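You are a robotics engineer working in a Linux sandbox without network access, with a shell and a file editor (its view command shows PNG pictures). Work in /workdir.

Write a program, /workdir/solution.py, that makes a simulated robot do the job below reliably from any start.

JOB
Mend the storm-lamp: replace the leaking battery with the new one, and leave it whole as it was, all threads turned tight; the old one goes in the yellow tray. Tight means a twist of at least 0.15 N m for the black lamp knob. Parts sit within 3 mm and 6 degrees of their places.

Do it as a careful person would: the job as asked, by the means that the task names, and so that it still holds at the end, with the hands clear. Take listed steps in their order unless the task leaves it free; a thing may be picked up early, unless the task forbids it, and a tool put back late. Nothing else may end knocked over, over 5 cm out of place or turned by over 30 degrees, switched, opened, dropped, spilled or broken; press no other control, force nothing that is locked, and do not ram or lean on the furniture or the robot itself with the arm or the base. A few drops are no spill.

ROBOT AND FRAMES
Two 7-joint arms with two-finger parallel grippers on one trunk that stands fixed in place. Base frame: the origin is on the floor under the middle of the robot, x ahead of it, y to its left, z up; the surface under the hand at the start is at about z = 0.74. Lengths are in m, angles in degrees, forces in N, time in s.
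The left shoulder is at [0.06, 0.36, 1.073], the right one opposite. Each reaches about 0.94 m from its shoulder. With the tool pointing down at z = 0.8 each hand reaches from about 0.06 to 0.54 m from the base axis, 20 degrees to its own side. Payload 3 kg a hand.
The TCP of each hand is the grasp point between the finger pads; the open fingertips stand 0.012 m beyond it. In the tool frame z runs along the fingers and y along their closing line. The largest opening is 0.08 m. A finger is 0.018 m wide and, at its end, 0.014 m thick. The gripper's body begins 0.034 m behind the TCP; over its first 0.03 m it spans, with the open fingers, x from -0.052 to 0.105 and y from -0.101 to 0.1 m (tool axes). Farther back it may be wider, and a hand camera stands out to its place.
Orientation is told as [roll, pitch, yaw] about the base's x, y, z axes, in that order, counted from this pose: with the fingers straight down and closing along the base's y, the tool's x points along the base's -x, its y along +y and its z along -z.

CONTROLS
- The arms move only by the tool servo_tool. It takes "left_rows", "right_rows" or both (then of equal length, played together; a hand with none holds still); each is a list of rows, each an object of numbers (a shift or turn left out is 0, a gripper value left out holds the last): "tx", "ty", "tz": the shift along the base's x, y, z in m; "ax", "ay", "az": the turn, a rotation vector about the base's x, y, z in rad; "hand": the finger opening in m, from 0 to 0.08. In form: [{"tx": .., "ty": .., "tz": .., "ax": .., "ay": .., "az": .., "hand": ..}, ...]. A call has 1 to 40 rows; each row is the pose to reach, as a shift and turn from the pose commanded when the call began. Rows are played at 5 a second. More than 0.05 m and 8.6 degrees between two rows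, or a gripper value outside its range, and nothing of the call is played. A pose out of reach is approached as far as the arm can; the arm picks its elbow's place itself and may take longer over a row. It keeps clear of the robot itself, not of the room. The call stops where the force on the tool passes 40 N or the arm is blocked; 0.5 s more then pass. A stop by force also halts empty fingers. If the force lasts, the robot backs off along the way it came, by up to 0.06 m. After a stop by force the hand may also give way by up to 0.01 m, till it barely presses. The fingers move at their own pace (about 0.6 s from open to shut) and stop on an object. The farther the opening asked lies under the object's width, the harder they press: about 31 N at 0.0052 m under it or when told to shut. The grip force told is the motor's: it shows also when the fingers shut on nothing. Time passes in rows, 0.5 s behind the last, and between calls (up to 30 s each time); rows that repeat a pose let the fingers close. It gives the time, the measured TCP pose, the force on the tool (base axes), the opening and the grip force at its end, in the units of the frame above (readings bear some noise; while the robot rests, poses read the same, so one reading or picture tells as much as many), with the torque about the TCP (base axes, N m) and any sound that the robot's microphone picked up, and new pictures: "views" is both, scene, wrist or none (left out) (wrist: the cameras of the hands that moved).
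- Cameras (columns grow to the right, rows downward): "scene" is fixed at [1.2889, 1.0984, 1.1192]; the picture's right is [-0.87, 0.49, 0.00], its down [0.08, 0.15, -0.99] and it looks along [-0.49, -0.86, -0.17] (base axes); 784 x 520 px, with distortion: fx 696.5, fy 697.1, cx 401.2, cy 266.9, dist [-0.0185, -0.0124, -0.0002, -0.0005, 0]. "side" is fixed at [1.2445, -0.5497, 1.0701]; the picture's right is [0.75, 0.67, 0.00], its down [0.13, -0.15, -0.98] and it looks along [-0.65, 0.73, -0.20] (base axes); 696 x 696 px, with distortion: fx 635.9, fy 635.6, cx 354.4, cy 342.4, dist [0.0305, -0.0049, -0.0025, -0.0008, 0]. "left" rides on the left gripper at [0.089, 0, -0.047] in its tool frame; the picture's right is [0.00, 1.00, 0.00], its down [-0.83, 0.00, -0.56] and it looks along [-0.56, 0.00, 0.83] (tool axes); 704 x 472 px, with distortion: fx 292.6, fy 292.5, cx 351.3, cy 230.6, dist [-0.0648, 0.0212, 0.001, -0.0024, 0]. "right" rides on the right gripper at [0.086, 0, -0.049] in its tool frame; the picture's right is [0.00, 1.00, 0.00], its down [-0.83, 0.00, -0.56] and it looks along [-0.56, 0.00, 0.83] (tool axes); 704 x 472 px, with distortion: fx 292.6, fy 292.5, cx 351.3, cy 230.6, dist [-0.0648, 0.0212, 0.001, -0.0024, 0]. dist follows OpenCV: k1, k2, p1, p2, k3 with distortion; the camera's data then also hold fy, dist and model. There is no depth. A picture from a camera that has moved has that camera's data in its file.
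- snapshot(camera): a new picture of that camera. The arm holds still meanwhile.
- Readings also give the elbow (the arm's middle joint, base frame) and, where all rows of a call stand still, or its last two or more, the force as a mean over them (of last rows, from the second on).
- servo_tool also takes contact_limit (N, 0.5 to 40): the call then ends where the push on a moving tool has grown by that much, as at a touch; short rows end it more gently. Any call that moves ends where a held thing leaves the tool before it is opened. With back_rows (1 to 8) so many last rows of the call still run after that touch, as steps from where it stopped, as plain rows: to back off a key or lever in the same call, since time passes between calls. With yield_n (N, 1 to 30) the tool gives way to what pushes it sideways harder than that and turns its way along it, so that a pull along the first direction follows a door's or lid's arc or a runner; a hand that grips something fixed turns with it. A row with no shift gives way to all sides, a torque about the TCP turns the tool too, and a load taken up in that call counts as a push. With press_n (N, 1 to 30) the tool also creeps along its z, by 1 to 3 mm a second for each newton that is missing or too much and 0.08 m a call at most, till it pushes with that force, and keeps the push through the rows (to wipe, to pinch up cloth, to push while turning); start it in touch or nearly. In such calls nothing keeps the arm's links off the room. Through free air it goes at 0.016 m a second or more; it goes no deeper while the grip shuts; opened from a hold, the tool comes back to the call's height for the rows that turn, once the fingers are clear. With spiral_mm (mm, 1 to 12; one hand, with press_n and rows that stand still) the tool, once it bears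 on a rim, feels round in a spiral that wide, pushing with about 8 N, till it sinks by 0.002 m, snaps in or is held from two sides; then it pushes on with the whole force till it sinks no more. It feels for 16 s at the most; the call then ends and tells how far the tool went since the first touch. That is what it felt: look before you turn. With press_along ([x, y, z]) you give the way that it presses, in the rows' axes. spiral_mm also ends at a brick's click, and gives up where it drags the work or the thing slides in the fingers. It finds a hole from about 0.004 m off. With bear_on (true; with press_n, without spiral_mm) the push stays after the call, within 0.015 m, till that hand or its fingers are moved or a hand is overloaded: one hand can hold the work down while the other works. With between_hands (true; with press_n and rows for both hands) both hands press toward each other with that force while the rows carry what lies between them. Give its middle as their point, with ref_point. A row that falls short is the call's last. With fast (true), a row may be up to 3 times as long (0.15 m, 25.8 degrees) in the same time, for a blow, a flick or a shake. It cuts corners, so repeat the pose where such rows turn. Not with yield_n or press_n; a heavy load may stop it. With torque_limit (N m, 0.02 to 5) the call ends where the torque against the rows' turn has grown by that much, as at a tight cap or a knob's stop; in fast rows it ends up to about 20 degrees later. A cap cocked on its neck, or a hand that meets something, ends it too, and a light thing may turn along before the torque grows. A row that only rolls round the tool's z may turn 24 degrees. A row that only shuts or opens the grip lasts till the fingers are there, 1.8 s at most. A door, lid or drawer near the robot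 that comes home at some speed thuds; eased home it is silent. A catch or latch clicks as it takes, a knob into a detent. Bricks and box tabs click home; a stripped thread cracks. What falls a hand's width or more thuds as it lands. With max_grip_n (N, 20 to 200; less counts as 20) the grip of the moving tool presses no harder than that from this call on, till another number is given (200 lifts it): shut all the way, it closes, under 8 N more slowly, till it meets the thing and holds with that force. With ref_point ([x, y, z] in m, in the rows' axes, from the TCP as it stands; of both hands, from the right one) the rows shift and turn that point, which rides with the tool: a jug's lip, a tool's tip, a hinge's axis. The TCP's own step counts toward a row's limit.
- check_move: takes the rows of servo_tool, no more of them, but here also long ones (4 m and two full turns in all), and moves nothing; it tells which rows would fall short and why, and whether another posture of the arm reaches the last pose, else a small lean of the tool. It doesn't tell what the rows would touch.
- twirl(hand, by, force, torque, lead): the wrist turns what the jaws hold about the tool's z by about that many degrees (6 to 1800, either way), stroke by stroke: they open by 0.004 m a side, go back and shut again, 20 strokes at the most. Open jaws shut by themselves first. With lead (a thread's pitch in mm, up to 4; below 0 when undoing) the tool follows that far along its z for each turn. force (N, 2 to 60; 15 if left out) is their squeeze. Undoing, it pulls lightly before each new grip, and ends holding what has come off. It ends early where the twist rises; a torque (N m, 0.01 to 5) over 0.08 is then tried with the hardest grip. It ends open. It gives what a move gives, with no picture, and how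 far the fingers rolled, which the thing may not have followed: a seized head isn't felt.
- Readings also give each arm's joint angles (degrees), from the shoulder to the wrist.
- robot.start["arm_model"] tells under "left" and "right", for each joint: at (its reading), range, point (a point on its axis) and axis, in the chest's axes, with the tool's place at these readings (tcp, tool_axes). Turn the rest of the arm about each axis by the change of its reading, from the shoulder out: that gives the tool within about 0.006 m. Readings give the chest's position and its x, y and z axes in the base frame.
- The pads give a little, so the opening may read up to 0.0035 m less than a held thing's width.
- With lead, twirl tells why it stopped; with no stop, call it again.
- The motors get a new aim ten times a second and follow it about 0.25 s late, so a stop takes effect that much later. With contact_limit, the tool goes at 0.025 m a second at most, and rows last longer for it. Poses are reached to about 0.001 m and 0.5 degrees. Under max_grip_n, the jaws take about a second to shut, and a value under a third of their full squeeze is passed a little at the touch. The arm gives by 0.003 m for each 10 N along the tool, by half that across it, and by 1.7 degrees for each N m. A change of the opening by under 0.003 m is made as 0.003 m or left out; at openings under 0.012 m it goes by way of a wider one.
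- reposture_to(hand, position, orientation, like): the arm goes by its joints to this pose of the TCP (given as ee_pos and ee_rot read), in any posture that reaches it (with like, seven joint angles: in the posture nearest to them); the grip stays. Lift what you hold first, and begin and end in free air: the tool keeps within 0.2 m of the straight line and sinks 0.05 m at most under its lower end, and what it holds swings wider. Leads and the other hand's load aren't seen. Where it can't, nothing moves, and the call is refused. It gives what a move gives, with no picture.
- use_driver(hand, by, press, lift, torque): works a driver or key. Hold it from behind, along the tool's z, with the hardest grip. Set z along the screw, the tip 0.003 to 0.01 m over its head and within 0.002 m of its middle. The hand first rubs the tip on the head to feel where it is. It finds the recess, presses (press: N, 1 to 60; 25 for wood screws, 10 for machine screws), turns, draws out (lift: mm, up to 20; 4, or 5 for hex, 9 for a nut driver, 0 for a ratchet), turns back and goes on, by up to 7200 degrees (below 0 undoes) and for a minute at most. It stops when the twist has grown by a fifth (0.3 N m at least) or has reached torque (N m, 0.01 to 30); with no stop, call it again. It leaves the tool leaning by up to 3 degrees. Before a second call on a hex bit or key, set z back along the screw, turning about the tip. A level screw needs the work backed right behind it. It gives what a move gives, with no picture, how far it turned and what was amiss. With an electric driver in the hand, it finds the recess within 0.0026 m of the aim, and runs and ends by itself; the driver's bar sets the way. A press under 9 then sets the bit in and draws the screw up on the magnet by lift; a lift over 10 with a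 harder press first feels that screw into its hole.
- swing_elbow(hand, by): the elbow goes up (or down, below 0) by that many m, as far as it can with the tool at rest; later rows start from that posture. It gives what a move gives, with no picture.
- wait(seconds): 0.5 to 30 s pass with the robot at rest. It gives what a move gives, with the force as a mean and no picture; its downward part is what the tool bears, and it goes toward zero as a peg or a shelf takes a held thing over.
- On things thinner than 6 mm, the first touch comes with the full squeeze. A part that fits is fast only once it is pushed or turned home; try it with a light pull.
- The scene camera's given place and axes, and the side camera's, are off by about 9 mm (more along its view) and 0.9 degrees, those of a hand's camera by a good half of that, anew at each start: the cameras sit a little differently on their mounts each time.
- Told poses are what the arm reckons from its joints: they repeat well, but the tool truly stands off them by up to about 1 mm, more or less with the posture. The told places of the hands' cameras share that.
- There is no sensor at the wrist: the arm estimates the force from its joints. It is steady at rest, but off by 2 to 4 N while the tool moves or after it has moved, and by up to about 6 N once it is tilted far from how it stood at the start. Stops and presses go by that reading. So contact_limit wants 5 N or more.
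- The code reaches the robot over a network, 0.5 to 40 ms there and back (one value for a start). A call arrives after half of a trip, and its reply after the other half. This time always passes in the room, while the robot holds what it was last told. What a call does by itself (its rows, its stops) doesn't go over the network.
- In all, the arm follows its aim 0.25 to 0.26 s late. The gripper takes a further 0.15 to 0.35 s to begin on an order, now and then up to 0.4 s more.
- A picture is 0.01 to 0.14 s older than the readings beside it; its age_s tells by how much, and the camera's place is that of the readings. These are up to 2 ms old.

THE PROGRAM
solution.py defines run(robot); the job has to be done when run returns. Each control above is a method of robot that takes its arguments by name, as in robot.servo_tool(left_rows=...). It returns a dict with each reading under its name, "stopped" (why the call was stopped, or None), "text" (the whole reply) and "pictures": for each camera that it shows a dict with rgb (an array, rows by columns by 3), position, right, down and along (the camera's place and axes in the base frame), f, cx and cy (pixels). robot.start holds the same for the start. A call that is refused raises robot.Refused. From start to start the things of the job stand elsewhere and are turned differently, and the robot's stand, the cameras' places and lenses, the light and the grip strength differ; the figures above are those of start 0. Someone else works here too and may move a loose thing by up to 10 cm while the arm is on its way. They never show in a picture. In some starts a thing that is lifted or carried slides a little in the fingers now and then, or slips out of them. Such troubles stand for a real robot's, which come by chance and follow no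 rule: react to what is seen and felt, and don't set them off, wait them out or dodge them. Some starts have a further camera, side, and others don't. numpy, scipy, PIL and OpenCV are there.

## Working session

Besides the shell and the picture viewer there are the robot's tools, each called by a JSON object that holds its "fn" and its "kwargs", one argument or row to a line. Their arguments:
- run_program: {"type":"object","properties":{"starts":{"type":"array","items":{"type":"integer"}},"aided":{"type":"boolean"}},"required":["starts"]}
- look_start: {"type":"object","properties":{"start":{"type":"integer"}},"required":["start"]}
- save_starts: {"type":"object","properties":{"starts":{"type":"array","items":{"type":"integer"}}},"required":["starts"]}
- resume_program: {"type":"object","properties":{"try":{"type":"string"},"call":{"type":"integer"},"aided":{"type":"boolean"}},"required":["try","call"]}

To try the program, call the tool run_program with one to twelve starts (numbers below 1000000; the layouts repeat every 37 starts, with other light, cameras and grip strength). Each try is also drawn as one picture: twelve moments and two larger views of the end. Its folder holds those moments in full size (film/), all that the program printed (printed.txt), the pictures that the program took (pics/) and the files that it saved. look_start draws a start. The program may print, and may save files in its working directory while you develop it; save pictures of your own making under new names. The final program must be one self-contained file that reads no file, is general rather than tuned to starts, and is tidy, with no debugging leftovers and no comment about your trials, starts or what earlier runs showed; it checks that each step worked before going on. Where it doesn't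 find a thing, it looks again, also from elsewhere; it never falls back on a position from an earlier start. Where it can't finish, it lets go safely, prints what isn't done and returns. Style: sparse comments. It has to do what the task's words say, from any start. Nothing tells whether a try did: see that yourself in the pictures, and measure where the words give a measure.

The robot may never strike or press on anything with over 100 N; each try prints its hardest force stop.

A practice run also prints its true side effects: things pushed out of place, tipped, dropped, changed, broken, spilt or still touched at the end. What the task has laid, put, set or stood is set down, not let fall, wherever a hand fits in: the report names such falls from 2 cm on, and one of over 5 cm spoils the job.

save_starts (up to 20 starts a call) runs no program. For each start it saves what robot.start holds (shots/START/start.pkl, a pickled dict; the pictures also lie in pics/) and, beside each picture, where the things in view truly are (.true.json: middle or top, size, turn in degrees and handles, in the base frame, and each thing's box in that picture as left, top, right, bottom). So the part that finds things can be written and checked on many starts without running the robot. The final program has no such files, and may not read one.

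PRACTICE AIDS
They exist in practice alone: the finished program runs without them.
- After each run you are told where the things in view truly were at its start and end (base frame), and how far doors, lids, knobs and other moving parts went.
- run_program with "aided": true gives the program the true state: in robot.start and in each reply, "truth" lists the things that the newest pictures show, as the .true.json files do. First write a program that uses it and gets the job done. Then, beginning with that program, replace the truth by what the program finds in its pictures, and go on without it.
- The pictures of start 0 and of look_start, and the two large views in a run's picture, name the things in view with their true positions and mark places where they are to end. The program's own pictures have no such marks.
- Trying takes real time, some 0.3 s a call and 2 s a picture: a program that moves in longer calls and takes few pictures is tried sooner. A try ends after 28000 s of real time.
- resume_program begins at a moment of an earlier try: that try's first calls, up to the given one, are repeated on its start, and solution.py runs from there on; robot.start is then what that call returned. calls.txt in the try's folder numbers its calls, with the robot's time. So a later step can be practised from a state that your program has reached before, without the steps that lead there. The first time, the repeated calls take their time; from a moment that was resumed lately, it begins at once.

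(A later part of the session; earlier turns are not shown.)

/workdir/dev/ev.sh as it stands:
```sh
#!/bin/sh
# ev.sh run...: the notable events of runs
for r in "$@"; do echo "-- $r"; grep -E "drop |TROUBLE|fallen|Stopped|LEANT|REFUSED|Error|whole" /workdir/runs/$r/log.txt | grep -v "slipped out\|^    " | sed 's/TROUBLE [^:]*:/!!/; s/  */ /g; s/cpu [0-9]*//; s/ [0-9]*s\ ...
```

```bash
cd /workdir && sed -n 301,600p src/60_job.py
```

```text
        return bench

    def pocket(self, turn=0):
        return self.on_lamp("old battery", turned(pose(), turn) @ self.scene.seat("old battery"))

    def pocket_turn(self):
        """By how much the base had best be turned for the hand to get at the pocket."""
        costs = {yaw: self.effort(self.near, "old battery", self.pocket(yaw), POCKET_GRIP) for yaw in range(-180, 180, 10)}
        return min(costs, key=lambda yaw: 0.4 * (yaw != 0) * ("pocket" in self.stack) + abs(yaw) / 2000
                   + np.mean([min(costs[wrap(yaw + slip)], 2) for slip in (-10, 0, 0, 10)]) + costs[yaw] / 2)

    def reserve_room(self):
        """Note where the hands will be for the batteries, so that no part is parked there."""
        parts = {name: self.things.pop(name) for name in self.stack}
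        try:
            pocket, bench = self.pocket(self.pocket_turn()), self.choose_bench("new battery", "new battery", "tray")
        finally:
            self.things.update(parts)
        hand = self.near.hand_spheres(0.062)
        self.reserved = np.vstack(
            [np.column_stack([apply(T, hand[:, :3]), hand[:, 3] + 0.025]) for place in (pocket, bench)
             for T in place.line(POCKET_GRIP.pose)]
            + [(*T[:2, 3], TABLE + 0.09, 0.125) for T in (bench.pose, self.things["tray"].pose, self.things["new battery"].pose)])

    # ---- the knob

    def stroke(self, degrees, step, press, **options):
        """The hand presses down as it turns, or the lamp would turn along or rock."""
        self.scene.arm.roll(degrees, step, press_n=press, press_along=[0, 0, -1], **options)
        return self.scene.arm.torque[2]

    def wind_back(self, grip, sweep, axis):
        """Let go of the knob, roll back and grip it anew; tell how far it stands over its seat.

        The hand keeps to its axis while the knob is near it, so that the lamp doesn't wander.
        """
        arm = self.scene.arm
        arm.set_fingers(grip.width + FINGER_ROOM)
        arm.roll(-sweep)
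        lift = self.scene.knob_lift(arm.look())
        target = apply(self.things["knob"].pose, grip.pose[:3, 3])
        off = axis - target[:2]
        target[:2] += unit(off) * min(norm(off), 0.003)
        arm.glide(pose(target, tool(heading(arm.pose), lean_of(grip.pose))))
        if not arm.grasp(grip.width):
            raise Trouble("the knob is not between the fingers")
        return lift

    def unscrew(self):
        self.scene.use(self.near)
        grip, here, _ = self.seize("knob", GRIPS["knob"], sweeps=SWEEPS)
        axis, lifts = self.things["knob"].xy, [0.0]
        for count in itertools.count(1):
            if lifts[-1] < PITCH / 2:
                self.stroke(here.sweep, 8, min(15 + 5 * count, 30))
            else:
                self.stroke(here.sweep, 15, 10)
            turns = count * here.sweep / 360
            if turns > THREAD / PITCH + 0.3 and lifts[-1] > THREAD - PITCH or turns > MOST_TURNS:
                break
            lifts.append(self.wind_back(grip, here.sweep, axis))
        self.near.release()
        self.near.rise_to(self.things["knob"].pose[2, 3] + 0.042)

    def twist_home(self, sweep, loose):
        """Turn the knob on in short steps; tell whether it got tight. Twists read while it ran free go into loose."""
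        rising = []
        while sweep < -2 or rising and sweep < 12:
            step = -3 if rising else -12
            rising.append(self.stroke(step, 4, 20))
            sweep -= step
            twist = np.mean(rising[-9:]) - np.median(loose)
            if twist < LEAST_TWIST:
                loose += rising
                rising = []
            elif len(rising) > 4 and twist > LEAST_TWIST + 2.4 * TWIST_NOISE / np.sqrt(len(rising[-9:])):
                return True
        return False

    def tighten(self):
        arm = self.scene.use(self.near)
        grip, here, _ = self.seize("knob", GRIPS["knob"], sweeps=[-sweep for sweep in SWEEPS])
        axis, lift, loose = self.things["knob"].xy, self.stack["knob"][2, 3] - SEATS["knob"][2, 3], [0.0]
        for count in range(1, MOST_TURNS * 360 // -here.sweep):
            start = heading(arm.pose)
            if min(lift, THREAD + PITCH * (count * here.sweep / 360 + 1.5)) > (1.1 - here.sweep / 360) * PITCH:
                loose.append(self.stroke(here.sweep, 15, 20, torque_limit=0.5))
            elif self.twist_home(here.sweep, loose):
                arm.release()
                arm.rise_to(self.things["knob"].pose[2, 3] + 0.042)
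                if self.scene.knob_lift(arm.look()) > 0.003:
                    raise Trouble("the knob is tight before it is down")
                return
            lift = self.wind_back(grip, 30 - (start - heading(arm.pose) + 30) % 360, axis)
        raise Trouble("the knob does not get tight")

    # ---- the steps; each may be begun anew

    def take_stock(self):
        scene = self.scene
        views = [View(self.start["pictures"][arm.side], arm) for arm in scene.arms if self.near is None]
        for arm in scene.arms:
            arm.glide(raised(arm.pose, max(1.15 - arm.pose[2, 3], 0.002)), 0.045)
        first, scene.arm = sorted(scene.arms, key=lambda arm: abs(arm.pose[1, 3]))
        self.near = scene.use(first)
        views += scene.survey(SURVEYS[0])
        scene.find("base", views)
        scene.find("leaflet", views)
        scene.floor = TABLE + 0.15
        near = self.near = scene.use(scene.closest("base"))
        grip, here, _ = self.plan(near, "knob", GRIPS["knob"], sweeps=SWEEPS)
        for part in (1, 0.5, 0):
            near.travel([near.eased(raised(turned(here.pose @ grip.pose, part * here.sweep), 0.05))])
            views.append(near.look())
        for arm in sorted(scene.arms, key=lambda arm: arm is not near):
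            for reach in (30, 6) if arm is near else (12,):
                fit(scene.lamp, [v for v in views if v.arm is arm], [], SLIDING if arm is near else FIXED, reach, calibrate=True)
            arm.doubt = 0.002
        scene.locate(self.things["leaflet"], views)
        scene.find("tray", views)
        scene.discover("board", views)
        scene.find("new battery", views)
        map_table(scene, views)
        self.reserve_room()

    def take_off(self, name):
        if name == "knob" and name in self.stack:
            self.unscrew()
        if name in self.stack:
            self.transfer(self.near, name, GRIPS[name], partial(self.parking, name))

    def turn_base(self, goal):
        arm, base = self.scene.use(self.near), self.things["base"]
        for _ in range(5):
            by = wrap(goal - heading(base.pose))
            if abs(by) < 4:
                return
            grip, here, _ = self.seize("base", GRIPS["base"], sweeps=(by, by / 2))
            start = arm.pose
            arm.feel_way(raised(start, 0.004), 0.002, limit=15)
            arm.roll(here.sweep, 8)
            arm.feel_way(raised(arm.pose, -0.0045), 0.002, limit=12)
            base.pose = turned(base.pose, heading(arm.pose) - heading(start))
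            self.scene.restack()
            arm.release()
            self.withdraw(here)
            self.scene.track(base, arm.look())
        raise Trouble("the base could not be turned")

    def open_pocket(self):
        arm, base = self.scene.use(self.near), self.things["base"]
        for side in range(4):
            if "pocket" in self.stack:
                return self.turn_base(heading(base.pose) + self.pocket_turn())
            options = [pose(base.pose[:3, 3] + 0.23 * UP, tool(yaw + 15 * side, 20)) for yaw in range(0, 360, 60)]
            arm.travel([min(options, key=lambda T: arm.cost([T]))])
            view = arm.look()
            if self.scene.track(base, view) < np.inf:
                self.scene.find_pocket(view)
        raise Trouble("the old battery is not to be seen")

    def to_bench(self, name, *ends):
        bench = self.choose_bench(name, name, *ends)
        if name in self.stack:
            self.transfer(self.near, name, [POCKET_GRIP], lambda: [bench])
        else:
            self.transfer(self.scene.closest(name), name, TOP_GRIPS,
                          lambda: [Place(turned(bench.pose, yaw), cost=abs(yaw) / 100) for yaw in range(-180, 180, 15)])

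    def discard(self):
        name, tray = "old battery", self.things["tray"]
        self.to_bench(name, "tray")
        self.transfer(self.scene.closest("tray"), name, TOP_GRIPS,
                      lambda: [Place(pose(TRAY_FLOOR * UP, rot("z", yaw)), tray) for yaw in range(0, 360, 15)])
        if norm(self.things[name].xy - tray.xy) > 0.03:
            raise Trouble("the old battery is not in the tray", self.things[name])

    def insert(self):
        name = "new battery"
        if name in self.stack:
            return
        for _ in range(3):
            self.to_bench(name)
            if self.effort(self.near, name, self.place_of(name), POCKET_GRIP) < 0.8:
                break
        self.transfer(self.near, name, [POCKET_GRIP], lambda: [self.pocket()])

    def mount(self, name):
        if name not in self.stack:
            self.transfer(self.near, name, GRIPS[name],
                          lambda: [self.on_lamp(name, turned(self.scene.seat(name), yaw), 1.0 * (yaw != 0 and name != "knob"))
                                   for yaw in range(0, 360, 30)])

    def steps(self):
        return [("finding the things", self.take_stock),
                *((f"taking the {name} off", partial(self.take_off, name)) for name in reversed(SEATS)),
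                ("getting at the old battery", self.open_pocket),
                ("putting the old battery in the tray", self.discard),
                ("putting the new battery in", self.insert),
                ("turning the base back", partial(self.turn_base, 0)),
                *((f"putting the {name} back", partial(self.mount, name)) for name in SEATS),
                ("tightening the knob", self.tighten),
                ("taking the hands away", self.rest)]

    def rest(self):
        for arm in (self.scene.arm, *self.scene.arms):
            arm.rest()

    # ---- after trouble

    def free_hand(self):
        """Stand what the hand holds on the table, and get the hand clear."""
        arm = self.scene.arm
        if not arm.held:
            return arm.back_off()
        name = arm.held.name
        _, place = self.best_place(arm, name, arm.grip, self.parking(name))
        if place is None:
            raise Trouble(f"there is no room for the {name}")
        self.put(place)

    def make_room(self, body):
        """Move the nearest parked part well away from a thing."""
        parked = {name: norm(self.things[name].xy - body.xy) for name in SEATS if name not in (body.name, *self.stack)}
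        name = min(parked, key=parked.get, default=None)
        if parked.get(name, np.inf) > 0.25:
            raise Trouble(f"there is no way to grip the {body.name}", body)
        self.reserved = np.vstack([self.reserved, (*body.xy, TABLE, 0.22)])
        self.transfer(self.near, name, GRIPS[name], partial(self.parking, name))

    def stow(self, body):
        """Find a thing and stand it upright on a new free place, a quarter turn at a time."""
        name = body.name
        self.scene.use(self.scene.closest(name))
        self.scene.search(body)
        for _ in range(5):
            here, grips = self.place_of(name), GRIPS[name] if name in self.stack else righting_grips(body)
            costs = {arm: 0.5 * (arm is not self.near) + min((grip.cost + self.effort(arm, name, here, grip) for grip in grips),
                                                             default=np.inf) for arm in self.scene.arms}
            if min(costs.values()) == np.inf:
                self.make_room(body)
                continue
            self.scene.shun(body.xy)
            self.transfer(min(costs, key=costs.get), name, grips, partial(self.parking, name))
            if tilt(body.pose) < 10:
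                body.pose = upright(*body.xy, heading(body.pose))
                return
        raise Trouble(f"the {name} could not be stood up", body)

    def insist(self, step):
        """Do a step; after trouble, put things right and begin it anew."""
        for attempt in range(TRIES):
            try:
                if attempt:
                    self.free_hand()
                if self.astray:
                    self.stow(self.astray)
                    self.astray = None
                return step()
            except Trouble as trouble:
                if attempt == TRIES - 1:
                    raise
                self.astray = trouble.body or self.astray

    def give_up(self):
        arm = self.scene.arm
        with suppress(Exception):
            self.free_hand()
        with suppress(Exception):
            if arm.held:
                arm.feel_way(raised(arm.pose, TABLE - arm.held.foot))
                arm.release()
            arm.back_off()
            self.rest()


def run(robot):
    job = Job(robot)
    steps = job.steps()
    for done, (_, step) in enumerate(steps):
        try:
            job.insist(step)
        except Exception as trouble:
            job.give_up()
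            print(f"Stopped because {trouble}. Not done: {', '.join(title for title, _ in steps[done:])}.")
            return
    print("The lamp is whole and tight with the new battery in it; the old one is in the tray.")
```

```bash
cd /workdir && dev/ev.sh 041_start174 041_start175; cat dev/h_log.py dev/x_stress.py
```

```text
-- 041_start174
[145] drop hood z 0.167
[161] #30 fallen True 4 hood [-0.6 -0.8 0.8] tilt 0.2/0 True [(324, 0.89)] 
[212] drop housing z 0.102
[226] #46 fallen True 4 housing [-0.7 -0.8 0. ] tilt 0.0/0 True [(533, 0.84)] 
[266] drop old battery z 0.090
[283] #59 fallen True 4 old battery [-0.4 -0.5 -0.3] tilt 17.8/19 False [(145, 0.86)] 
[365] !! the left arm can't move the new battery where it has to go < [0.88, 0.27, 0.82]
[375] #80 fallen True 4 new battery [-0.8 -0.9 0. ] tilt 0.0/0 False [(127, 0.89)] 
[396] #87 fallen True 4 new battery [-0.4 -1.1 0. ] tilt 90.0/90 False [(160, 0.91)] 
[431] #95 fallen True 4 new battery [ 0.3 0.1 -0. ] tilt 90.0/90 False [(155, 0.89)] 
[434] !! the left arm can't move the new battery where it has to go < [0.58, 0.52, 0.82]
[447] #100 fallen True 4 new battery [0.3 0.5 0. ] tilt 90.0/90 False [(162, 0.9)] 
[450] !! the left arm can't move the new battery where it has to go < [0.58, 0.52, 0.82]
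[462] #105 fallen True 4 new battery [0.3 0.3 0. ] tilt 90.0/90 False [(157, 0.9)] 
[465] !! the left arm can't move the new battery where it has to go < [0.58, 0.52, 0.82]
[477] #110 fallen True 4 new battery [ 0.2 0.3 -0. ] tilt 90.0/90 False [(154, 0.88)] 
[507] #118 fallen True 4 new battery [-0.6 -0. -0. ] tilt 0.0/0 False [(133, 0.87)] 
[551] drop new battery z 0.042
-- 041_start175
[122] drop knob z 0.194
[166] drop globe z 0.151
[182] #35 fallen True 4 globe [-0.3 -0.8 0.5] tilt 0.0/0 True [(284, 0.61)] 
[214] drop housing z 0.076
[232] #46 fallen True 4 housing [ 0.6 -0.4 0. ] tilt 0.0/0 True [(514, 0.87)] 
[285] drop old battery z 0.101
[300] #62 fallen True 4 old battery [ 0.1 -2. -0.6] tilt 24.9/26 False [(138, 0.81)] 
[405] drop new battery z 0.054
[416] #88 fallen True 4 new battery [ 0.3 -1.3 -0. ] tilt 0.0/0 False [(132, 0.84)] 
[474] drop new battery z 0.126
[488] #107 fallen True 4 new battery [ 0.6 -0.4 0. ] tilt 0.0/0 False [(138, 0.85)] 
[576] drop housing z 0.043
[588] #131 fallen True 4 housing [ 0.1 -0.6 0. ] tilt 0.0/0 False [(480, 0.76)] 
[649] drop globe z 0.036
[661] #147 fallen True 4 globe [-0.1 -1. 0.5] tilt 0.0/0 False [(385, 0.61)] 
[694] drop globe z 0.207
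[706] #159 fallen True 4 globe [ 0.4 -0.3 0. ] tilt 90.0/90 False [(443, 0.64)] 
[737] #167 fallen True 4 globe [ 0. -1. 0.5] tilt 0.0/0 False [(365, 0.58)] 
[767] drop hood z 0.030
[778] #178 fallen True 4 hood [-0.1 -0.8 0.5] tilt 0.0/0 False [(352, 0.95)] 
[809] drop hood z 0.194
[822] #190 fallen True 4 hood ? False [(131, 0.9)] 
[870] !! the hood could not be gripped < [0.7, -0.1, 0.84]
[880] #200 fallen True 4 hood [ 0.7 -0.8 0.1] tilt 180.0/180 False [(167, 0.81)] 
[923] !! the hood could not be gripped < [0.71, -0.09, 0.84]
[934] #210 fallen True 4 hood [ 0.6 -0.3 0.1] tilt 180.0/180 False [(179, 0.88)] 
[977] !! the hood could not be gripped < [0.71, -0.09, 0.84]
[987] #220 fallen True 4 hood [ 0.7 -0.7 0.1] tilt 180.0/180 False [(184, 0.9)] 
[1031] !! the hood could not be gripped < [0.71, -0.09, 0.84]
[1036] Stopped because the hood could not be gripped. Not done: putting the hood back, putting the knob back, tighten


# ======== dev harness
import pickle, sys, time, traceback
np.set_printoptions(precision=1, suppress=True, linewidth=200)
NAMES={'storm lamp base':'base','red lamp housing':'housing','frosted lamp globe':'globe','red lamp hood':'hood','black lamp knob':'knob','leaking battery':'old battery','new battery':'new battery','yellow tray':'tray','storm lamp leaflet':'leaflet','battery board':'board'}
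LOG=dict(shots=[],truth={},t=0,n=0)
OUT=open('log.txt','w'); _print=print
def say(*a): _print(f"[{LOG['n']} {LOG['t']:.0f}s]",*a,file=OUT,flush=True)
def tell(*a): say(*a); _print(f"[{LOG['n']} {LOG['t']:.0f}s]",*a)
def print(*a): tell(str(a[0])[:110 if 'Stopped' in a[0] else 17])
def callers(k=3):
    f=sys._getframe(2); out=[]
    while f and len(out)<k:
        if not f.f_code.co_name.startswith(('<','w_','call')): out.append(f.f_code.co_name)
        f=f.f_back
    return '<'.join(out)
class Spy:
    def __init__(s,r): s.r=r; s.Refused=r.Refused; s.start=r.start
    def __getattr__(s,name):
        def call(**k):
            try: r=getattr(s.r,name)(**k)
            except s.r.Refused as e: say('REFUSED',name,callers(4),e); raise
            LOG['n']+=1
            LOG['t']=r.get('t',LOG['t'])
            if name=='snapshot': LOG['truth']={NAMES[t['name']]:t for t in r.get('truth') or [] if t['name'] in NAMES}; LOG['pic']=r['pictures'][k['camera']]
            else:
                ex=[x for x in r['text'].split('\n') if x.strip() and not x.startswith(('t:','left_','right_','chest')) and 'joints allow' not in x and not x.startswith('stops so far')]
                side=k.get('hand') or ('left' if 'left_rows' in k else 'right')
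                ex=[x[-110:] for x in ex if not x.startswith('stopped in row')]
                if r['stopped'] or ex or ('press_n' in k and r['stopped']): say(callers(4).replace('servo<',''),(r['stopped'] or '').replace('stopped in ','').replace('the force on the tool changed by as much as was asked','CONTACT').replace('the torque grew by the amount asked','TORQUE').split(';')[0][:80],ex,r[side+'_ee_pos'],r[side+'_ee_rot'],'F',r[side+'_force'],'Tz',r[side+'_wrist_torque'][2],'o',r[side+'_opening'],r[side+'_joint angles'] if ex else '')
                if any('lean' in x for x in ex): tell('LEANT',ex[0])
            return r
        return call
def off(b):
    t=LOG['truth'].get(b.name)
    if b.name=='base' and t and 'pocket' in SEATS_NOW(): return f"base {(apply(b.pose,t['size'][2]/2*UP)-t['centre'])*1000} pocket yaw {wrap(heading(b.pose@SEATS_NOW()['pocket'])-t['yaw']):.0f}"
    if not t: return f'{b.name} ?'
    return f"{b.name} {(apply(b.pose,t['size'][2]/2*UP)-t['centre'])*1000} yaw {wrap(heading(b.pose)-t['yaw']):.0f} tilt {tilt(b.pose):.1f}/{t['tilt']}"
SEATS_NOW=lambda:LOG['job'].scene.stack
def wrap_method(cls,name):
    def deco(f):
        old=getattr(cls,name); setattr(cls,name,lambda *a,**k:f(old,*a,**k))
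    return deco
@wrap_method(Job,'take_stock')
def w_stock(old,j): LOG['job']=j; old(j)
@wrap_method(Arm,'look')
def w_look(old,a):
    v=old(a); p=dict(LOG['pic']); p['rgb']=cv2.imencode('.png',np.asarray(p['rgb']))[1]
    LOG['shots'].append(dict(pic=p,n=LOG['n'],tag=callers(3),side=a.side,T=a.pose,opening=a.opening,mount=a.mount,held=a.held and a.held.name,bodies={n:b.pose for n,b in a.world.bodies.items()},stack=dict(a.world.stack),truth=LOG['truth']))
    return v
FITS=[]; _fit=fit
def fit(*a,**k):
    q=_fit(*a,**k); FITS.append((round(float(q[0])),round(float(q[1]),2))); return q
@wrap_method(Scene,'locate')
def w_locate(old,s,b,views,*a):
    FITS.clear(); T=b.pose; t0=time.process_time(); r=old(s,b,views,*a)
    if 'knob_lift' not in callers(1) or not r: say('#%d'%(len(LOG['shots'])-1),callers(2),'' if r else 'NOT FOUND',f'moved {apart(T,b.pose)*1000:.1f}',off(b),max(FITS,default=0))
    return r
@wrap_method(Scene,'confirm')
def w_confirm(old,s,b,v):
    FITS.clear(); T=b.pose; r=old(s,b,v); say('#%d'%(len(LOG['shots'])-1),'confirm',r,f'moved {apart(T,b.pose)*1000:.1f}',off(b),FITS); return r
@wrap_method(Scene,'check_hold')
def w_hold(old,s,a,v):
    FITS.clear(); H=a.in_hand; r=old(s,a,v); D=inverse(H)@a.in_hand
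    (tell if r>.004 else say)('#%d'%(len(LOG['shots'])-1),'hold',D[:3,3]*1000,np.degrees(rotvec(D[:3,:3])),off(a.held),FITS); return r
@wrap_method(Scene,'lamp_rise')
def w_rise(old,s,v,l):
    FITS.clear(); r=old(s,v,l); say('lamp_rise %.1f'%(r*1000),FITS); return r
@wrap_method(Scene,'knob_lift')
def w_lift(old,s,v):
    r=old(s,v); k,b=LOG['truth'].get('knob'),LOG['truth'].get('base'); say('lift %.2f'%(r*1000),k and (k['centre'][2],k['yaw']),b and (b['yaw'],b['tilt'])); return r
@wrap_method(Job,'twist_home')
def w_twist(old,j,sw,loose):
    a=j.scene.arm; log=[]; r0=a.roll; idle=np.median(loose)
    def roll(*x,**k): r=r0(*x,**k); log.append('%.2f'%(a.torque[2]-idle)+'.'*(x[0]>-5)); return r
    a.roll=roll; r=old(j,sw,loose); del a.roll; say('twist',r,'idle %.2f'%idle,' '.join(log),'z',a.pose[2,3])
    if r: tell('tight',' '.join(log[-7:]))
    return r
@wrap_method(Scene,'locate_fallen')
def w_fallen(old,s,b,views,area):
    FITS.clear(); t0=time.process_time(); r=old(s,b,views,area); tell('#%d'%(len(LOG['shots'])-1),'fallen',r,len(views),off(b),b.name in s.stack,sorted(FITS,key=lambda f:-f[0]*f[1])[:1],'cpu %d'%(time.process_time()-t0)); return r
@wrap_method(Handler,'plan')
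def w_plan(old,j,a,name,grips,*r,**k):
    t0=time.process_time(); g,h,t=old(j,a,name,grips,*r,**k); c=lambda p:round(float(j.effort(a,name,p,g)-p.cost),2)
    say('plan',a.side,name,'lean %d/%d'%(lean_of(g.pose),lean_of(h.pose@g.pose)),'sweep',h.sweep,c(h),t and (c(t),'tilt %d'%tilt(t.pose)),'cpu %d'%(time.process_time()-t0)); return g,h,t
_init=Trouble.__init__
def w_trouble(s,text,body=None): _init(s,text,body); tell('TROUBLE',LOG.get('title'),':',text,'<',callers(4)[:0],LOG['job'].scene.arm.pose[:3,3].round(2).tolist())
Trouble.__init__=w_trouble
@wrap_method(Job,'give_up')
def w_give(old,j): traceback.print_exc(file=OUT); old(j)
@wrap_method(Scene,'find_pocket')
def w_pocket(old,s,v):
    FITS.clear(); r=old(s,v); say('pocket',r,FITS,r and off(s.bodies['old battery'])); return r
@wrap_method(Arm,'grasp')
def w_grasp(old,a,w,*r):
    ok=old(a,w,*r)
    if not ok or 'wind_back' not in callers(1): say('grasp',ok,a.opening,w)
    return ok
@wrap_method(Handler,'lower')
def w_lower(old,j,p):
    old(j,p); a=j.scene.arm; say('lowered',a.held.name,(a.held.pose[:3,3]-p.pose[:3,3])*1000,'F',a.force,'at',p.pose[:2,3].round(3).tolist())
STATES={}
def freeze(j):
    s=j.scene
    return pickle.dumps(dict(scene={k:v for k,v in vars(s).items() if k not in('bodies','arms','arm','stack')},stack=dict(s.stack),bodies={n:b.pose for n,b in j.things.items()},near=j.near and j.near.side,arm=s.arm.side,arms=[dict(mount=a.mount,doubt=a.doubt,held_width=a.held_width) for a in s.arms],reserved=j.reserved))
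def thaw(j,blob):
    d=pickle.loads(blob); vars(j.scene).update(d['scene']); j.things.update({n:Body(n,T) for n,T in d['bodies'].items()}); j.reserved=d['reserved']; j.stack.clear(); j.stack.update(d['stack'])
    for a,s in zip(j.scene.arms,d['arms']):
        vars(a).update(s)
        if a.side==d['near']: j.near=a
        if a.side==d['arm']: j.scene.arm=a
RESUME=None
@wrap_method(Job,'steps')
def w_steps(old,j):
    LOG['job']=j; steps=list(old(j)); first=0
    if RESUME:
        import base64,zlib; first=RESUME[0]; thaw(j,zlib.decompress(base64.b64decode(RESUME[1])))
    def logged(i,title,step):
        def go():
            if i not in STATES: STATES[i]=(LOG['n'],title,freeze(j))
            say('==',title); LOG['title']=title; return step()
        return go
    return [(t,logged(i,t,s)) for i,(t,s) in enumerate(steps) if i>=first]
_run=run
def run(robot):
    t0=time.process_time()
    try: _run(Spy(robot))
    except Exception as e: traceback.print_exc(file=OUT); tell('FAIL',LOG.get('title'),repr(e)); ERR=e
    else: ERR=None
    tell('end cpu',round(time.process_time()-t0)); pickle.dump(dict(shots=LOG['shots'],states=STATES),open('log.pkl','wb'))

# induced drops: each transfer loses its thing once, somewhere on the lift or over the place
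STRESS=dict(done=set(),rng=None)
def let_slip(a):
    r=STRESS['rng']; v=r.normal(0,.003 if "battery" in a.held.name else .0015,2)
    a.servo([{'tx':float(v[0]*i),'ty':float(v[1]*i),'hand':min(a.opening+.004,.08)} for i in (1,2)]); tell('drop',a.held.name,'z %.3f'%(a.held.foot-TABLE)); a.set_fingers(0)
def due(j,phase):
    if STRESS['rng'] is None: STRESS['rng']=np.random.default_rng(int(1e4*abs(j.things['base'].xy[1]))+SEED)
    key=(LOG['title'],phase)
    if 'stow' in callers(8) or 'free_hand' in callers(8) or key in STRESS['done']: return False
    if STRESS['rng'].random()>(.7 if phase=="lift" else .08)*RATE: return False
    STRESS['done'].add(key); return True
@wrap_method(Handler,'withdraw')
def x_withdraw(old,j,p):
    a=j.scene.arm
    if a.held and 'lift' in callers(3) and due(j,'lift'):
        a.feel_way(raised(a.pose,min(p.rise,.11)*STRESS["rng"].uniform(.4,1)),limit=12); let_slip(a)
    old(j,p)
@wrap_method(Handler,'lower')
def x_lower(old,j,p):
    a=j.scene.arm
    if due(j,'over'):
        a.travel(p.line(inverse(a.in_hand)),j.skip(a.held.name,p)); let_slip(a)
    old(j,p)
SEED,RATE,TRIES=2,1,6
_tell=tell; tell=say
def print(*a): _tell(str(a[0])[:110 if 'Stopped' in a[0] else 17])
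```

```bash
cd /workdir && grep -n "" runs/041_start174/log.txt | sed -n '/\[35[0-9] /,$p' | cut -c1-210 | head -120
```

```text
111:[352 579s] #74 track<put  moved 1.2 old battery [-0.7 -1.1 -0. ] yaw -180 tilt 0.0/0 (41, 0.9)
112:[352 579s] == putting the new battery in
113:[356 587s] plan left new battery lean -14/-14 sweep 0 0.63 (0.37, 'tilt 0') cpu 0
114:[361 594s] #75 track<seize  moved 14.9 new battery [-7.8  4.3 -0. ] yaw -179 tilt 0.0/0 (51, 0.87)
115:[361 594s] plan left new battery lean 14/14 sweep 0 0.45 (0.27, 'tilt 0') cpu 0
116:[365 601s] #76 track<seize  moved 48.7 new battery [-0.3 -0.4  0. ] yaw 0 tilt 0.0/0 (59, 0.79)
117:[365 601s] TROUBLE putting the new battery in : the left arm can't move the new battery where it has to go <  [0.88, 0.27, 0.82]
118:[375 624s] #80 fallen True 4 new battery [-0.8 -0.9  0. ] yaw 0 tilt 0.0/0 False [(127, 0.89)] cpu 1
119:[375 624s] plan left new battery lean -29/-29 sweep 0 0.68 (0.2, 'tilt 0') cpu 0
120:[378 632s] #81 track<seize  moved 1.0 new battery [-1.7 -0.5  0. ] yaw 0 tilt 0.0/0 (54, 0.83)
121:[381 636s] #82 confirm True moved 0.7 new battery [-1.  -0.5 -0. ] yaw 0 tilt 0.0/0 [(41, 0.61)]
122:[383 638s] grasp True 0.0256 0.026
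123:[385 641s] #83 hold [ 0.4  0.9 -1.6] [-3.5  0.1  0. ] new battery [ 1.4 -0.7 -1.5] yaw -1 tilt 3.6/0 [(55, 0.83), (39, 0.59), (18, 0.27), (13, 0.19), (6, 0.08)]
124:[386 642s] reposture<travel<lower<x_lower stopped (left hand): the held thing left the tool ['stopped (left hand): the held thing left the tool; the commanded pose is now the measured one'] [0.8915, 0.2415,
125:[386 642s] TROUBLE putting the new battery in : the new battery slipped out of the fingers <  [0.89, 0.24, 0.83]
126:[396 666s] #87 fallen True 4 new battery [-0.4 -1.1  0. ] yaw -180 tilt 90.0/90 False [(160, 0.91)] cpu 1
127:[396 666s] plan left new battery lean -5/-29 sweep 0 0.7 (0.14, 'tilt 90') cpu 0
128:[399 675s] #88 track<seize  moved 1.0 new battery [-1.4 -0.8 -0. ] yaw -180 tilt 90.0/90 (61, 0.8)
129:[402 679s] #89 confirm True moved 1.1 new battery [-0.4 -0.8 -0. ] yaw -180 tilt 90.0/90 [(53, 0.7)]
130:[404 681s] grasp True 0.0334 0.034
131:[406 684s] #90 hold [ 2.6 -1.3 -0.5] [0.  0.3 6.8] new battery [ 0.9  0.  -3.1] yaw 6 tilt 90.1/90 [(70, 0.91), (37, 0.5), (12, 0.16), (8, 0.1), (10, 0.13)]
132:[413 706s] #91 hold [0.2 1.6 0.1] [-0.  -0.2 -0.1] new battery [ 0.2 -0.4 -0.6] yaw 88 tilt 90.3/90 [(75, 0.98), (23, 0.3), (14, 0.19), (6, 0.08), (8, 0.11)]
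133:[416 711s] lowered new battery [-0.2  0.1  1.1] F [-0.1 -1.1 -1.3] at [0.58, 0.5]
134:[431 735s] #95 fallen True 4 new battery [ 0.3  0.1 -0. ] yaw 180 tilt 90.0/90 False [(155, 0.89)] cpu 1
135:[431 735s] plan left new battery lean 59/-30 sweep 0 0.03 (0.4, 'tilt 9') cpu 1
136:[434 741s] #96 track<seize  moved 0.1 new battery [ 0.3  0.2 -0. ] yaw 180 tilt 90.0/90 (58, 0.76)
137:[434 741s] TROUBLE putting the new battery in : the left arm can't move the new battery where it has to go <  [0.58, 0.52, 0.82]
138:[447 764s] #100 fallen True 4 new battery [0.3 0.5 0. ] yaw 180 tilt 90.0/90 False [(162, 0.9)] cpu 1
139:[447 764s] plan left new battery lean 59/-30 sweep 0 0.03 (0.4, 'tilt 9') cpu 1
140:[450 770s] #101 track<seize  moved 0.2 new battery [ 0.1  0.4 -0. ] yaw 180 tilt 90.0/90 (57, 0.74)
141:[450 770s] TROUBLE putting the new battery in : the left arm can't move the new battery where it has to go <  [0.58, 0.52, 0.82]
142:[462 793s] #105 fallen True 4 new battery [0.3 0.3 0. ] yaw 180 tilt 90.0/90 False [(157, 0.9)] cpu 1
143:[462 793s] plan left new battery lean 59/-30 sweep 0 0.03 (0.4, 'tilt 9') cpu 1
144:[465 799s] #106 track<seize  moved 0.2 new battery [0.1 0.3 0. ] yaw 180 tilt 90.0/90 (58, 0.75)
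145:[465 799s] TROUBLE putting the new battery in : the left arm can't move the new battery where it has to go <  [0.58, 0.52, 0.82]
146:[477 821s] #110 fallen True 4 new battery [ 0.2  0.3 -0. ] yaw -0 tilt 90.0/90 False [(154, 0.88)] cpu 1
147:[477 821s] plan left new battery lean 59/-30 sweep 0 0.03 (0.4, 'tilt 9') cpu 1
148:[480 828s] #111 track<seize  moved 0.1 new battery [ 0.2  0.4 -0. ] yaw -0 tilt 90.0/90 (61, 0.8)
149:[483 831s] #112 confirm True moved 0.6 new battery [ 0.3 -0.2 -0. ] yaw -0 tilt 90.0/90 [(31, 0.51)]
150:[485 834s] grasp True 0.04 0.04
151:[487 837s] #113 hold [ 0.4  0.3 -0.1] [ 0.  -0.2 -0.2] new battery [ 0.4 -0.4  0.2] yaw -146 tilt 89.9/90 [(52, 0.93), (26, 0.35), (17, 0.23), (11, 0.14), (11, 0.14)]
152:[494 848s] #114 hold [0.5 0.2 1.2] [-0.1 -1.5  0. ] new battery [-1.1  0.9  0.1] yaw -0 tilt 11.9/11 [(55, 0.96), (75, 0.99), (71, 0.93), (69, 0.93), (25, 0.49)]
153:[497 854s] lowered new battery [-0.8  0.4  0.4] F [1.5 0.  1.4] at [0.66, -0.12]
154:[507 875s] #118 fallen True 4 new battery [-0.6 -0.  -0. ] yaw 1 tilt 0.0/0 False [(133, 0.87)] cpu 1
155:[507 875s] == putting the new battery in
156:[511 887s] plan right new battery lean 0/0 sweep 0 0.08 (0.1, 'tilt 0') cpu 0
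157:[518 901s] #119 track<seize  moved 1.1 new battery [ 0.5 -0.1  0. ] yaw 0 tilt 0.0/0 (56, 0.84)
158:[521 905s] #120 confirm True moved 1.3 new battery [ 0.9 -1.3  0. ] yaw 0 tilt 0.0/0 [(76, 0.81)]
159:[523 907s] grasp True 0.04 0.04
160:[525 910s] #121 hold [-0.2 -0.9 -1. ] [0.1 0.1 0. ] new battery [ 1.4 -2.  -0. ] yaw 0 tilt 0.2/0 [(70, 0.75), (31, 0.54), (45, 0.57), (31, 0.44), (20, 0.28)]
161:[527 912s] #122 hold [ 0.3 -0.2  0.3] [ 0.  -0.1  0. ] new battery [ 1.  -1.8 -0.7] yaw 0 tilt 0.2/0 [(70, 0.76), (34, 0.58), (46, 0.59), (20, 0.27), (16, 0.22)]
162:[530 917s] lowered new battery [ 1.7  0.7 -0.2] F [-0.1 -0.8  2. ] at [0.66, -0.1]
163:[533 921s] #123 track<put  moved 2.6 new battery [ 0.1 -0.7 -0. ] yaw -0 tilt 0.0/0 (55, 0.81)
164:[539 935s] plan left new battery lean -35/-35 sweep 0 0.26 (0.12, 'tilt 0') cpu 0
165:[544 943s] #124 track<seize  moved 2.3 new battery [-1.3  1.2 -0. ] yaw 0 tilt 0.0/0 (64, 0.75)
166:[547 947s] #125 confirm True moved 1.4 new battery [-0.8 -0.2 -0. ] yaw 0 tilt 0.0/0 [(42, 0.54)]
167:[549 950s] grasp True 0.04 0.04
168:[551 953s] drop new battery z 0.042
169:[552 955s] TROUBLE putting the new battery in : the new battery slipped out of the fingers <  [0.66, -0.09, 0.81]
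170:Traceback (most recent call last):
171:  File "solution.py", line 1800, in run
172:    job.insist(step)
173:    ~~~~~~~~~~^^^^^^
174:  File "solution.py", line 1777, in insist
175:    return step()
176:  File "solution.py", line 1927, in go
177:    say('==',title); LOG['title']=title; return step()
178:                                                ~~~~^^
179:  File "solution.py", line 1704, in insert
180:    self.transfer(self.near, name, [POCKET_GRIP], lambda: [self.pocket()])
181:    ~~~~~~~~~~~~~^^^^^^^^^^^^^^^^^^^^^^^^^^^^^^^^^^^^^^^^^^^^^^^^^^^^^^^^^
182:  File "solution.py", line 1471, in transfer
183:    self.lift(self.things[name], grip, here)
184:    ~~~~~~~~~^^^^^^^^^^^^^^^^^^^^^^^^^^^^^^^
185:  File "solution.py", line 1413, in lift
186:    self.withdraw(place._replace(rise=start[2, 3] + place.rise - arm.pose[2, 3]))
187:    ~~~~~~~~~~~~~^^^^^^^^^^^^^^^^^^^^^^^^^^^^^^^^^^^^^^^^^^^^^^^^^^^^^^^^^^^^^^^^
188:  File "solution.py", line 1848, in <lambda>
189:    old=getattr(cls,name); setattr(cls,name,lambda *a,**k:f(old,*a,**k))
190:                                                          ~^^^^^^^^^^^^
191:  File "solution.py", line 1953, in x_withdraw
192:    a.feel_way(raised(a.pose,min(p.rise,.11)*STRESS["rng"].uniform(.4,1)),limit=12); let_slip(a)
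193:                                                                                     ~~~~~~~~^^^
194:  File "solution.py", line 1942, in let_slip
195:    a.servo([{'tx':float(v[0]*i),'ty':float(v[1]*i),'hand':min(a.opening+.004,.08)} for i in (1,2)]); tell('drop',a.held.name,'z %.3f'%(a.held.foot-TABLE)); a.set_fingers(0)
196:                                                                                                                                                             ~~~~~~~~~~~~~^^^
197:  File "solution.py", line 694, in set_fingers
198:    self.servo([{"hand": float(np.clip(opening, 0, 0.08))}] * 2, **options)
199:    ~~~~~~~~~~^^^^^^^^^^^^^^^^^^^^^^^^^^^^^^^^^^^^^^^^^^^^^^^^^^^^^^^^^^^^^
200:  File "solution.py", line 659, in servo
201:    return self.read(self.robot.servo_tool(**{self.side + "_rows": rows}, **options))
202:           ~~~~~~~~~^^^^^^^^^^^^^^^^^^^^^^^^^^^^^^^^^^^^^^^^^^^^^^^^^^^^^^^^^^^^^^^^^
203:  File "solution.py", line 468, in read
204:    raise Trouble(f"the {body.name} slipped out of the fingers", body)
205:<run_path>.Trouble: the new battery slipped out of the fingers
206:[558 970s] Stopped because the new battery slipped out of the fingers. Not done: putting the new battery in, turning the 
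207:[558 970s] end cpu 79
```

```bash
cd /workdir && grep -n "" runs/041_start175/log.txt | sed -n '/\[80[0-9] /,/\[885 /p' | cut -c1-230 | head -70; ls runs/041_start175 runs/041_start175/film; grep -n "40 N\|force on the tool passed\|passe" runs/041_start175/log.txt | cut -c1-250
```

```text
286:[802 1394s] #185 confirm True moved 0.6 hood [-0.2 -0.5  0.5] yaw -76 tilt 0.0/0 [(76, 0.65)]
287:[804 1396s] grasp True 0.0295 0.03
288:[806 1399s] #186 hold [0.7 0.  1.2] [-0.3  0.1 -0. ] hood [ 0.7 -0.   0.7] yaw -75 tilt 0.3/0 [(81, 0.83), (40, 0.42), (36, 0.37), (16, 0.16), (10, 0.08)]
289:[809 1404s] let_slip<x_lower<put  ['heard: thud'] [0.7582, 0.0083, 0.9666] [0.0, 0.1, -119.2] F [-0.2, -1.1, 1.6] Tz 0.07 o 0.0335 [27.6, 52.8, -1.6, 52.9, 1.3, 74.3, -92.9]
290:[809 1404s] drop hood z 0.194
291:[810 1406s] TROUBLE putting the hood back : the hood slipped out of the fingers <  [0.76, 0.01, 0.97]
292:[822 1424s] #190 fallen True 4 hood ? False [(131, 0.9)] cpu 2
293:[826 1437s] plan right hood lean 150/-29 sweep 0 0.13 (0.14, 'tilt 100') cpu 0
294:[831 1445s] #191 track<seize  moved 0.1 hood ? (38, 0.82)
295:[833 1449s] glide<feel_way<seize row 10 (right hand): CONTACT [] [0.7035, -0.0914, 0.7834] [0.0, -30.0, 104.7] F [-1.3, -1.5, 1.6] Tz -0.1 o 0.052 
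296:[834 1450s] glide<feel_way<seize row 3 (right hand): CONTACT [] [0.7039, -0.0921, 0.7832] [0.0, -30.0, 104.7] F [-1.9, -1.2, 3.7] Tz -0.12 o 0.052 
297:[835 1453s] plan right hood lean 150/-29 sweep 0 0.12 (0.14, 'tilt 100') cpu 0
298:[838 1456s] #192 track<seize  moved 0.4 hood ? (27, 0.58)
299:[840 1459s] glide<feel_way<seize row 9 (right hand): the force on the tool passed its limit at 40 N (the readings [] [0.7021, -0.0924, 0.7832] [-0.1, -30.0, 104.7] F [-1.9, -2.0, 1.0] Tz 0.02 o 0.052 
300:[841 1460s] glide<feel_way<seize row 3 (right hand): CONTACT [] [0.7029, -0.0924, 0.7833] [-0.1, -30.0, 104.7] F [-1.3, -2.2, 0.9] Tz 0.0 o 0.052 
301:[842 1463s] plan right hood lean 150/-29 sweep 0 0.12 (0.14, 'tilt 100') cpu 0
302:[845 1466s] #193 track<seize  moved 0.7 hood ? (31, 0.68)
303:[847 1469s] glide<feel_way<seize row 9 (right hand): CONTACT [] [0.7041, -0.0916, 0.7831] [-0.1, -30.0, 105.2] F [-1.1, -2.1, -0.1] Tz -0.12 o 0.052 
304:[848 1470s] glide<feel_way<seize row 2 (right hand): CONTACT [] [0.7037, -0.0917, 0.7831] [-0.1, -30.0, 105.2] F [-1.7, -3.2, 1.2] Tz -0.16 o 0.052 
305:[849 1473s] plan right hood lean 150/-29 sweep 0 0.12 (0.14, 'tilt 100') cpu 0
306:[852 1476s] #194 track<seize  moved 0.6 hood [ 0.6 -1.4  0.1] yaw 124 tilt 180.0/180 (34, 0.73)
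307:[854 1479s] glide<feel_way<seize row 10 (right hand): CONTACT [] [0.7031, -0.092, 0.7833] [0.0, -30.0, 105.7] F [-0.2, -3.7, 1.7] Tz -0.07 o 0.052 
308:[855 1480s] glide<feel_way<seize row 2 (right hand): CONTACT [] [0.7035, -0.0919, 0.7833] [-0.1, -30.0, 105.7] F [-2.1, -1.4, 1.3] Tz -0.24 o 0.052 
309:[856 1483s] plan right hood lean 150/-29 sweep 0 0.12 (0.14, 'tilt 100') cpu 0
310:[859 1486s] #195 track<seize  moved 1.3 hood [ 0.9 -1.3  0.1] yaw 124 tilt 180.0/180 (27, 0.58)
311:[861 1489s] glide<feel_way<seize row 9 (right hand): CONTACT [] [0.7051, -0.0927, 0.7831] [0.4, -30.0, 105.5] F [-0.8, -2.6, 2.7] Tz -0.21 o 0.052 
312:[862 1490s] glide<feel_way<seize row 3 (right hand): CONTACT [] [0.7048, -0.0928, 0.7831] [0.0, -30.0, 105.7] F [-2.1, -1.0, 0.4] Tz -0.27 o 0.052 
313:[863 1493s] plan right hood lean 150/-29 sweep 0 0.11 (0.14, 'tilt 100') cpu 0
314:[866 1496s] #196 track<seize  moved 2.0 hood ? (26, 0.56)
315:[868 1499s] glide<feel_way<seize row 10 (right hand): CONTACT [] [0.7059, -0.0941, 0.7831] [0.0, -30.0, 105.7] F [-2.1, -1.8, 1.0] Tz -0.17 o 0.052 
316:[869 1500s] glide<feel_way<seize row 3 (right hand): CONTACT [] [0.706, -0.0942, 0.7831] [0.0, -30.0, 105.7] F [-2.0, -0.4, 1.3] Tz -0.2 o 0.052 
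317:[870 1503s] TROUBLE putting the hood back : the hood could not be gripped <  [0.7, -0.1, 0.84]
318:[880 1527s] #200 fallen True 4 hood [ 0.7 -0.8  0.1] yaw 123 tilt 180.0/180 False [(167, 0.81)] cpu 2
319:[880 1527s] plan right hood lean 150/-29 sweep 0 0.11 (0.14, 'tilt 100') cpu 0
320:[884 1541s] #201 track<seize  moved 2.8 hood [ 1.2 -3.6  0.1] yaw 123 tilt 180.0/180 (27, 0.58)
321:[886 1544s] glide<feel_way<seize row 9 (right hand): CONTACT [] [0.7069, -0.094, 0.783] [-0.2, -30.0, 105.4] F [-0.3, -1.8, 1.7] Tz -0.01 o 0.052 
322:[887 1545s] glide<feel_way<seize row 3 (right hand): CONTACT [] [0.7067, -0.0941, 0.7831] [0.2, -30.0, 105.2] F [-1.5, -0.8, 1.8] Tz -0.23 o 0.052 
323:[888 1548s] plan right hood lean 150/-29 sweep 0 0.12 (0.14, 'tilt 100') cpu 0
324:[891 1551s] #202 track<seize  moved 0.6 hood [ 1.2 -3.   0.1] yaw 123 tilt 180.0/180 (29, 0.62)
325:[893 1554s] glide<feel_way<seize row 10 (right hand): CONTACT [] [0.7062, -0.0943, 0.7832] [-0.1, -30.0, 104.9] F [-1.9, -1.4, 1.6] Tz -0.19 o 0.052 
326:[894 1556s] glide<feel_way<seize row 3 (right hand): CONTACT [] [0.7065, -0.0941, 0.7832] [-0.1, -30.0, 104.9] F [-1.3, -0.7, 1.6] Tz -0.28 o 0.052 
327:[895 1559s] plan right hood lean 150/-29 sweep 0 0.12 (0.14, 'tilt 100') cpu 1
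328:[898 1561s] #203 track<seize  moved 0.6 hood ? (29, 0.63)
329:[900 1565s] glide<feel_way<seize row 9 (right hand): CONTACT [] [0.7068, -0.0933, 0.7833] [0.2, -30.0, 105.2] F [-1.2, -1.7, 3.8] Tz 0.07 o 0.052 
330:[901 1566s] glide<feel_way<seize row 2 (right hand): CONTACT [] [0.7074, -0.0932, 0.7831] [0.3, -30.0, 105.2] F [-1.8, -2.6, 1.9] Tz -0.03 o 0.052 
331:[902 1569s] plan right hood lean 150/-29 sweep 0 0.12 (0.14, 'tilt 100') cpu 1
332:[905 1572s] #204 track<seize  moved 0.7 hood [ 0.  -2.7  0.1] yaw 125 tilt 180.0/180 (37, 0.81)
333:[907 1575s] glide<feel_way<seize row 10 (right hand): CONTACT [] [0.7066, -0.0927, 0.7831] [0.0, -30.0, 105.9] F [0.0, -3.7, 1.4] Tz -0.06 o 0.052 
334:[908 1576s] glide<feel_way<seize row 3 (right hand): CONTACT [] [0.7064, -0.0928, 0.7832] [0.0, -30.0, 105.9] F [-0.4, -2.7, 0.3] Tz -0.21 o 0.052 
335:[909 1579s] plan right hood lean 150/-29 sweep 0 0.11 (0.14, 'tilt 100') cpu 1
336:[912 1582s] #205 track<seize  moved 0.7 hood ? (29, 0.63)
337:[914 1585s] glide<feel_way<seize row 10 (right hand): CONTACT [] [0.7073, -0.0932, 0.7832] [0.0, -30.0, 105.9] F [-3.0, -2.3, 0.3] Tz -0.18 o 0.052 
338:[915 1586s] glide<feel_way<seize row 3 (right hand): CONTACT [] [0.7068, -0.0934, 0.7833] [0.1, -30.0, 105.9] F [-2.8, -2.8, 0.3] Tz -0.11 o 0.052 
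339:[916 1589s] plan right hood lean 150/-29 sweep 0 0.11 (0.14, 'tilt 100') cpu 1
340:[919 1592s] #206 track<seize  moved 1.3 hood ? (32, 0.69)
341:[921 1595s] glide<feel_way<seize row 9 (right hand): CONTACT [] [0.706, -0.0921, 0.7832] [0.0, -30.0, 106.4] F [-2.4, -0.1, 1.7] Tz -0.09 o 0.052 
342:[922 1596s] glide<feel_way<seize row 3 (right hand): CONTACT [] [0.7067, -0.0919, 0.7833] [0.0, -30.0, 106.4] F [-1.7, -0.7, 1.9] Tz -0.18 o 0.052 
343:[923 1599s] TROUBLE putting the hood back : the hood could not be gripped <  [0.71, -0.09, 0.84]
344:[934 1624s] #210 fallen True 4 hood [ 0.6 -0.3  0.1] yaw 123 tilt 180.0/180 False [(179, 0.88)] cpu 2
345:[934 1624s] plan right hood lean 150/-29 sweep 0 0.11 (0.14, 'tilt 100') cpu 0
346:[938 1638s] #211 track<seize  moved 1.9 hood [ 0.2 -2.1  0.1] yaw 124 tilt 180.0/180 (37, 0.81)
347:[940 1641s] glide<feel_way<seize row 10 (right hand): CONTACT [] [0.7086, -0.0912, 0.7834] [0.0, -30.4, 105.5] F [-1.3, -1.6, 2.0] Tz -0.21 o 0.052 
348:[941 1642s] glide<feel_way<seize row 3 (right hand): CONTACT [] [0.7081, -0.0914, 0.7834] [0.0, -29.8, 105.5] F [-2.9, -3.3, 1.3] Tz -0.27 o 0.052 
349:[942 1645s] plan right hood lean 150/-29 sweep 0 0.11 (0.14, 'tilt 100') cpu 0
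350:[945 1648s] #212 track<seize  moved 2.2 hood ? (36, 0.79)
351:[947 1651s] glide<feel_way<seize row 9 (right hand): CONTACT [] [0.7077, -0.0906, 0.7831] [0.0, -29.8, 106.0] F [-2.0, -3.0, 2.2] Tz -0.13 o 0.052 
352:[948 1652s] glide<feel_way<seize row 3 (right hand): CONTACT [] [0.7072, -0.09, 0.7832] [0.0, -30.3, 106.6] F [-2.0, -2.7, 1.0] Tz -0.06 o 0.052 
353:[949 1655s] plan right hood lean 150/-29 sweep 0 0.11 (0.14, 'tilt 100') cpu 0
354:[952 1658s] #213 track<seize  moved 0.6 hood [ 0.1 -2.5  0.1] yaw 123 tilt 180.0/180 (38, 0.82)
355:[954 1661s] glide<feel_way<seize row 9 (right hand): CONTACT [] [0.7073, -0.0909, 0.7831] [0.0, -30.0, 106.2] F [-0.2, -2.5, 1.3] Tz -0.05 o 0.052 
runs/041_start175:
calls.txt
film
film.png
log.pkl
log.txt
pics
printed.txt
solution.py

runs/041_start175/film:
00_0s.png
01_54s.png
02_108s.png
03_171s.png
04_270s.png
05_427s.png
06_662s.png
07_817s.png
08_1012s.png
09_1246s.png
10_1534s.png
11_1803s.png
96:[311 549s] set_fingers<grasp<seize row 1 (left hand): the force on the tool passed its limit at 40 N (the readings  [] [0.7621, 0.0582, 0.794] [-14.9, 27.9, 115.4] F [0.6, -1.6, 5.2] Tz 0.06 o 0.04 
299:[840 1459s] glide<feel_way<seize row 9 (right hand): the force on the tool passed its limit at 40 N (the readings [] [0.7021, -0.0924, 0.7832] [-0.1, -30.0, 104.7] F [-1.9, -2.0, 1.0] Tz 0.02 o 0.052 
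```

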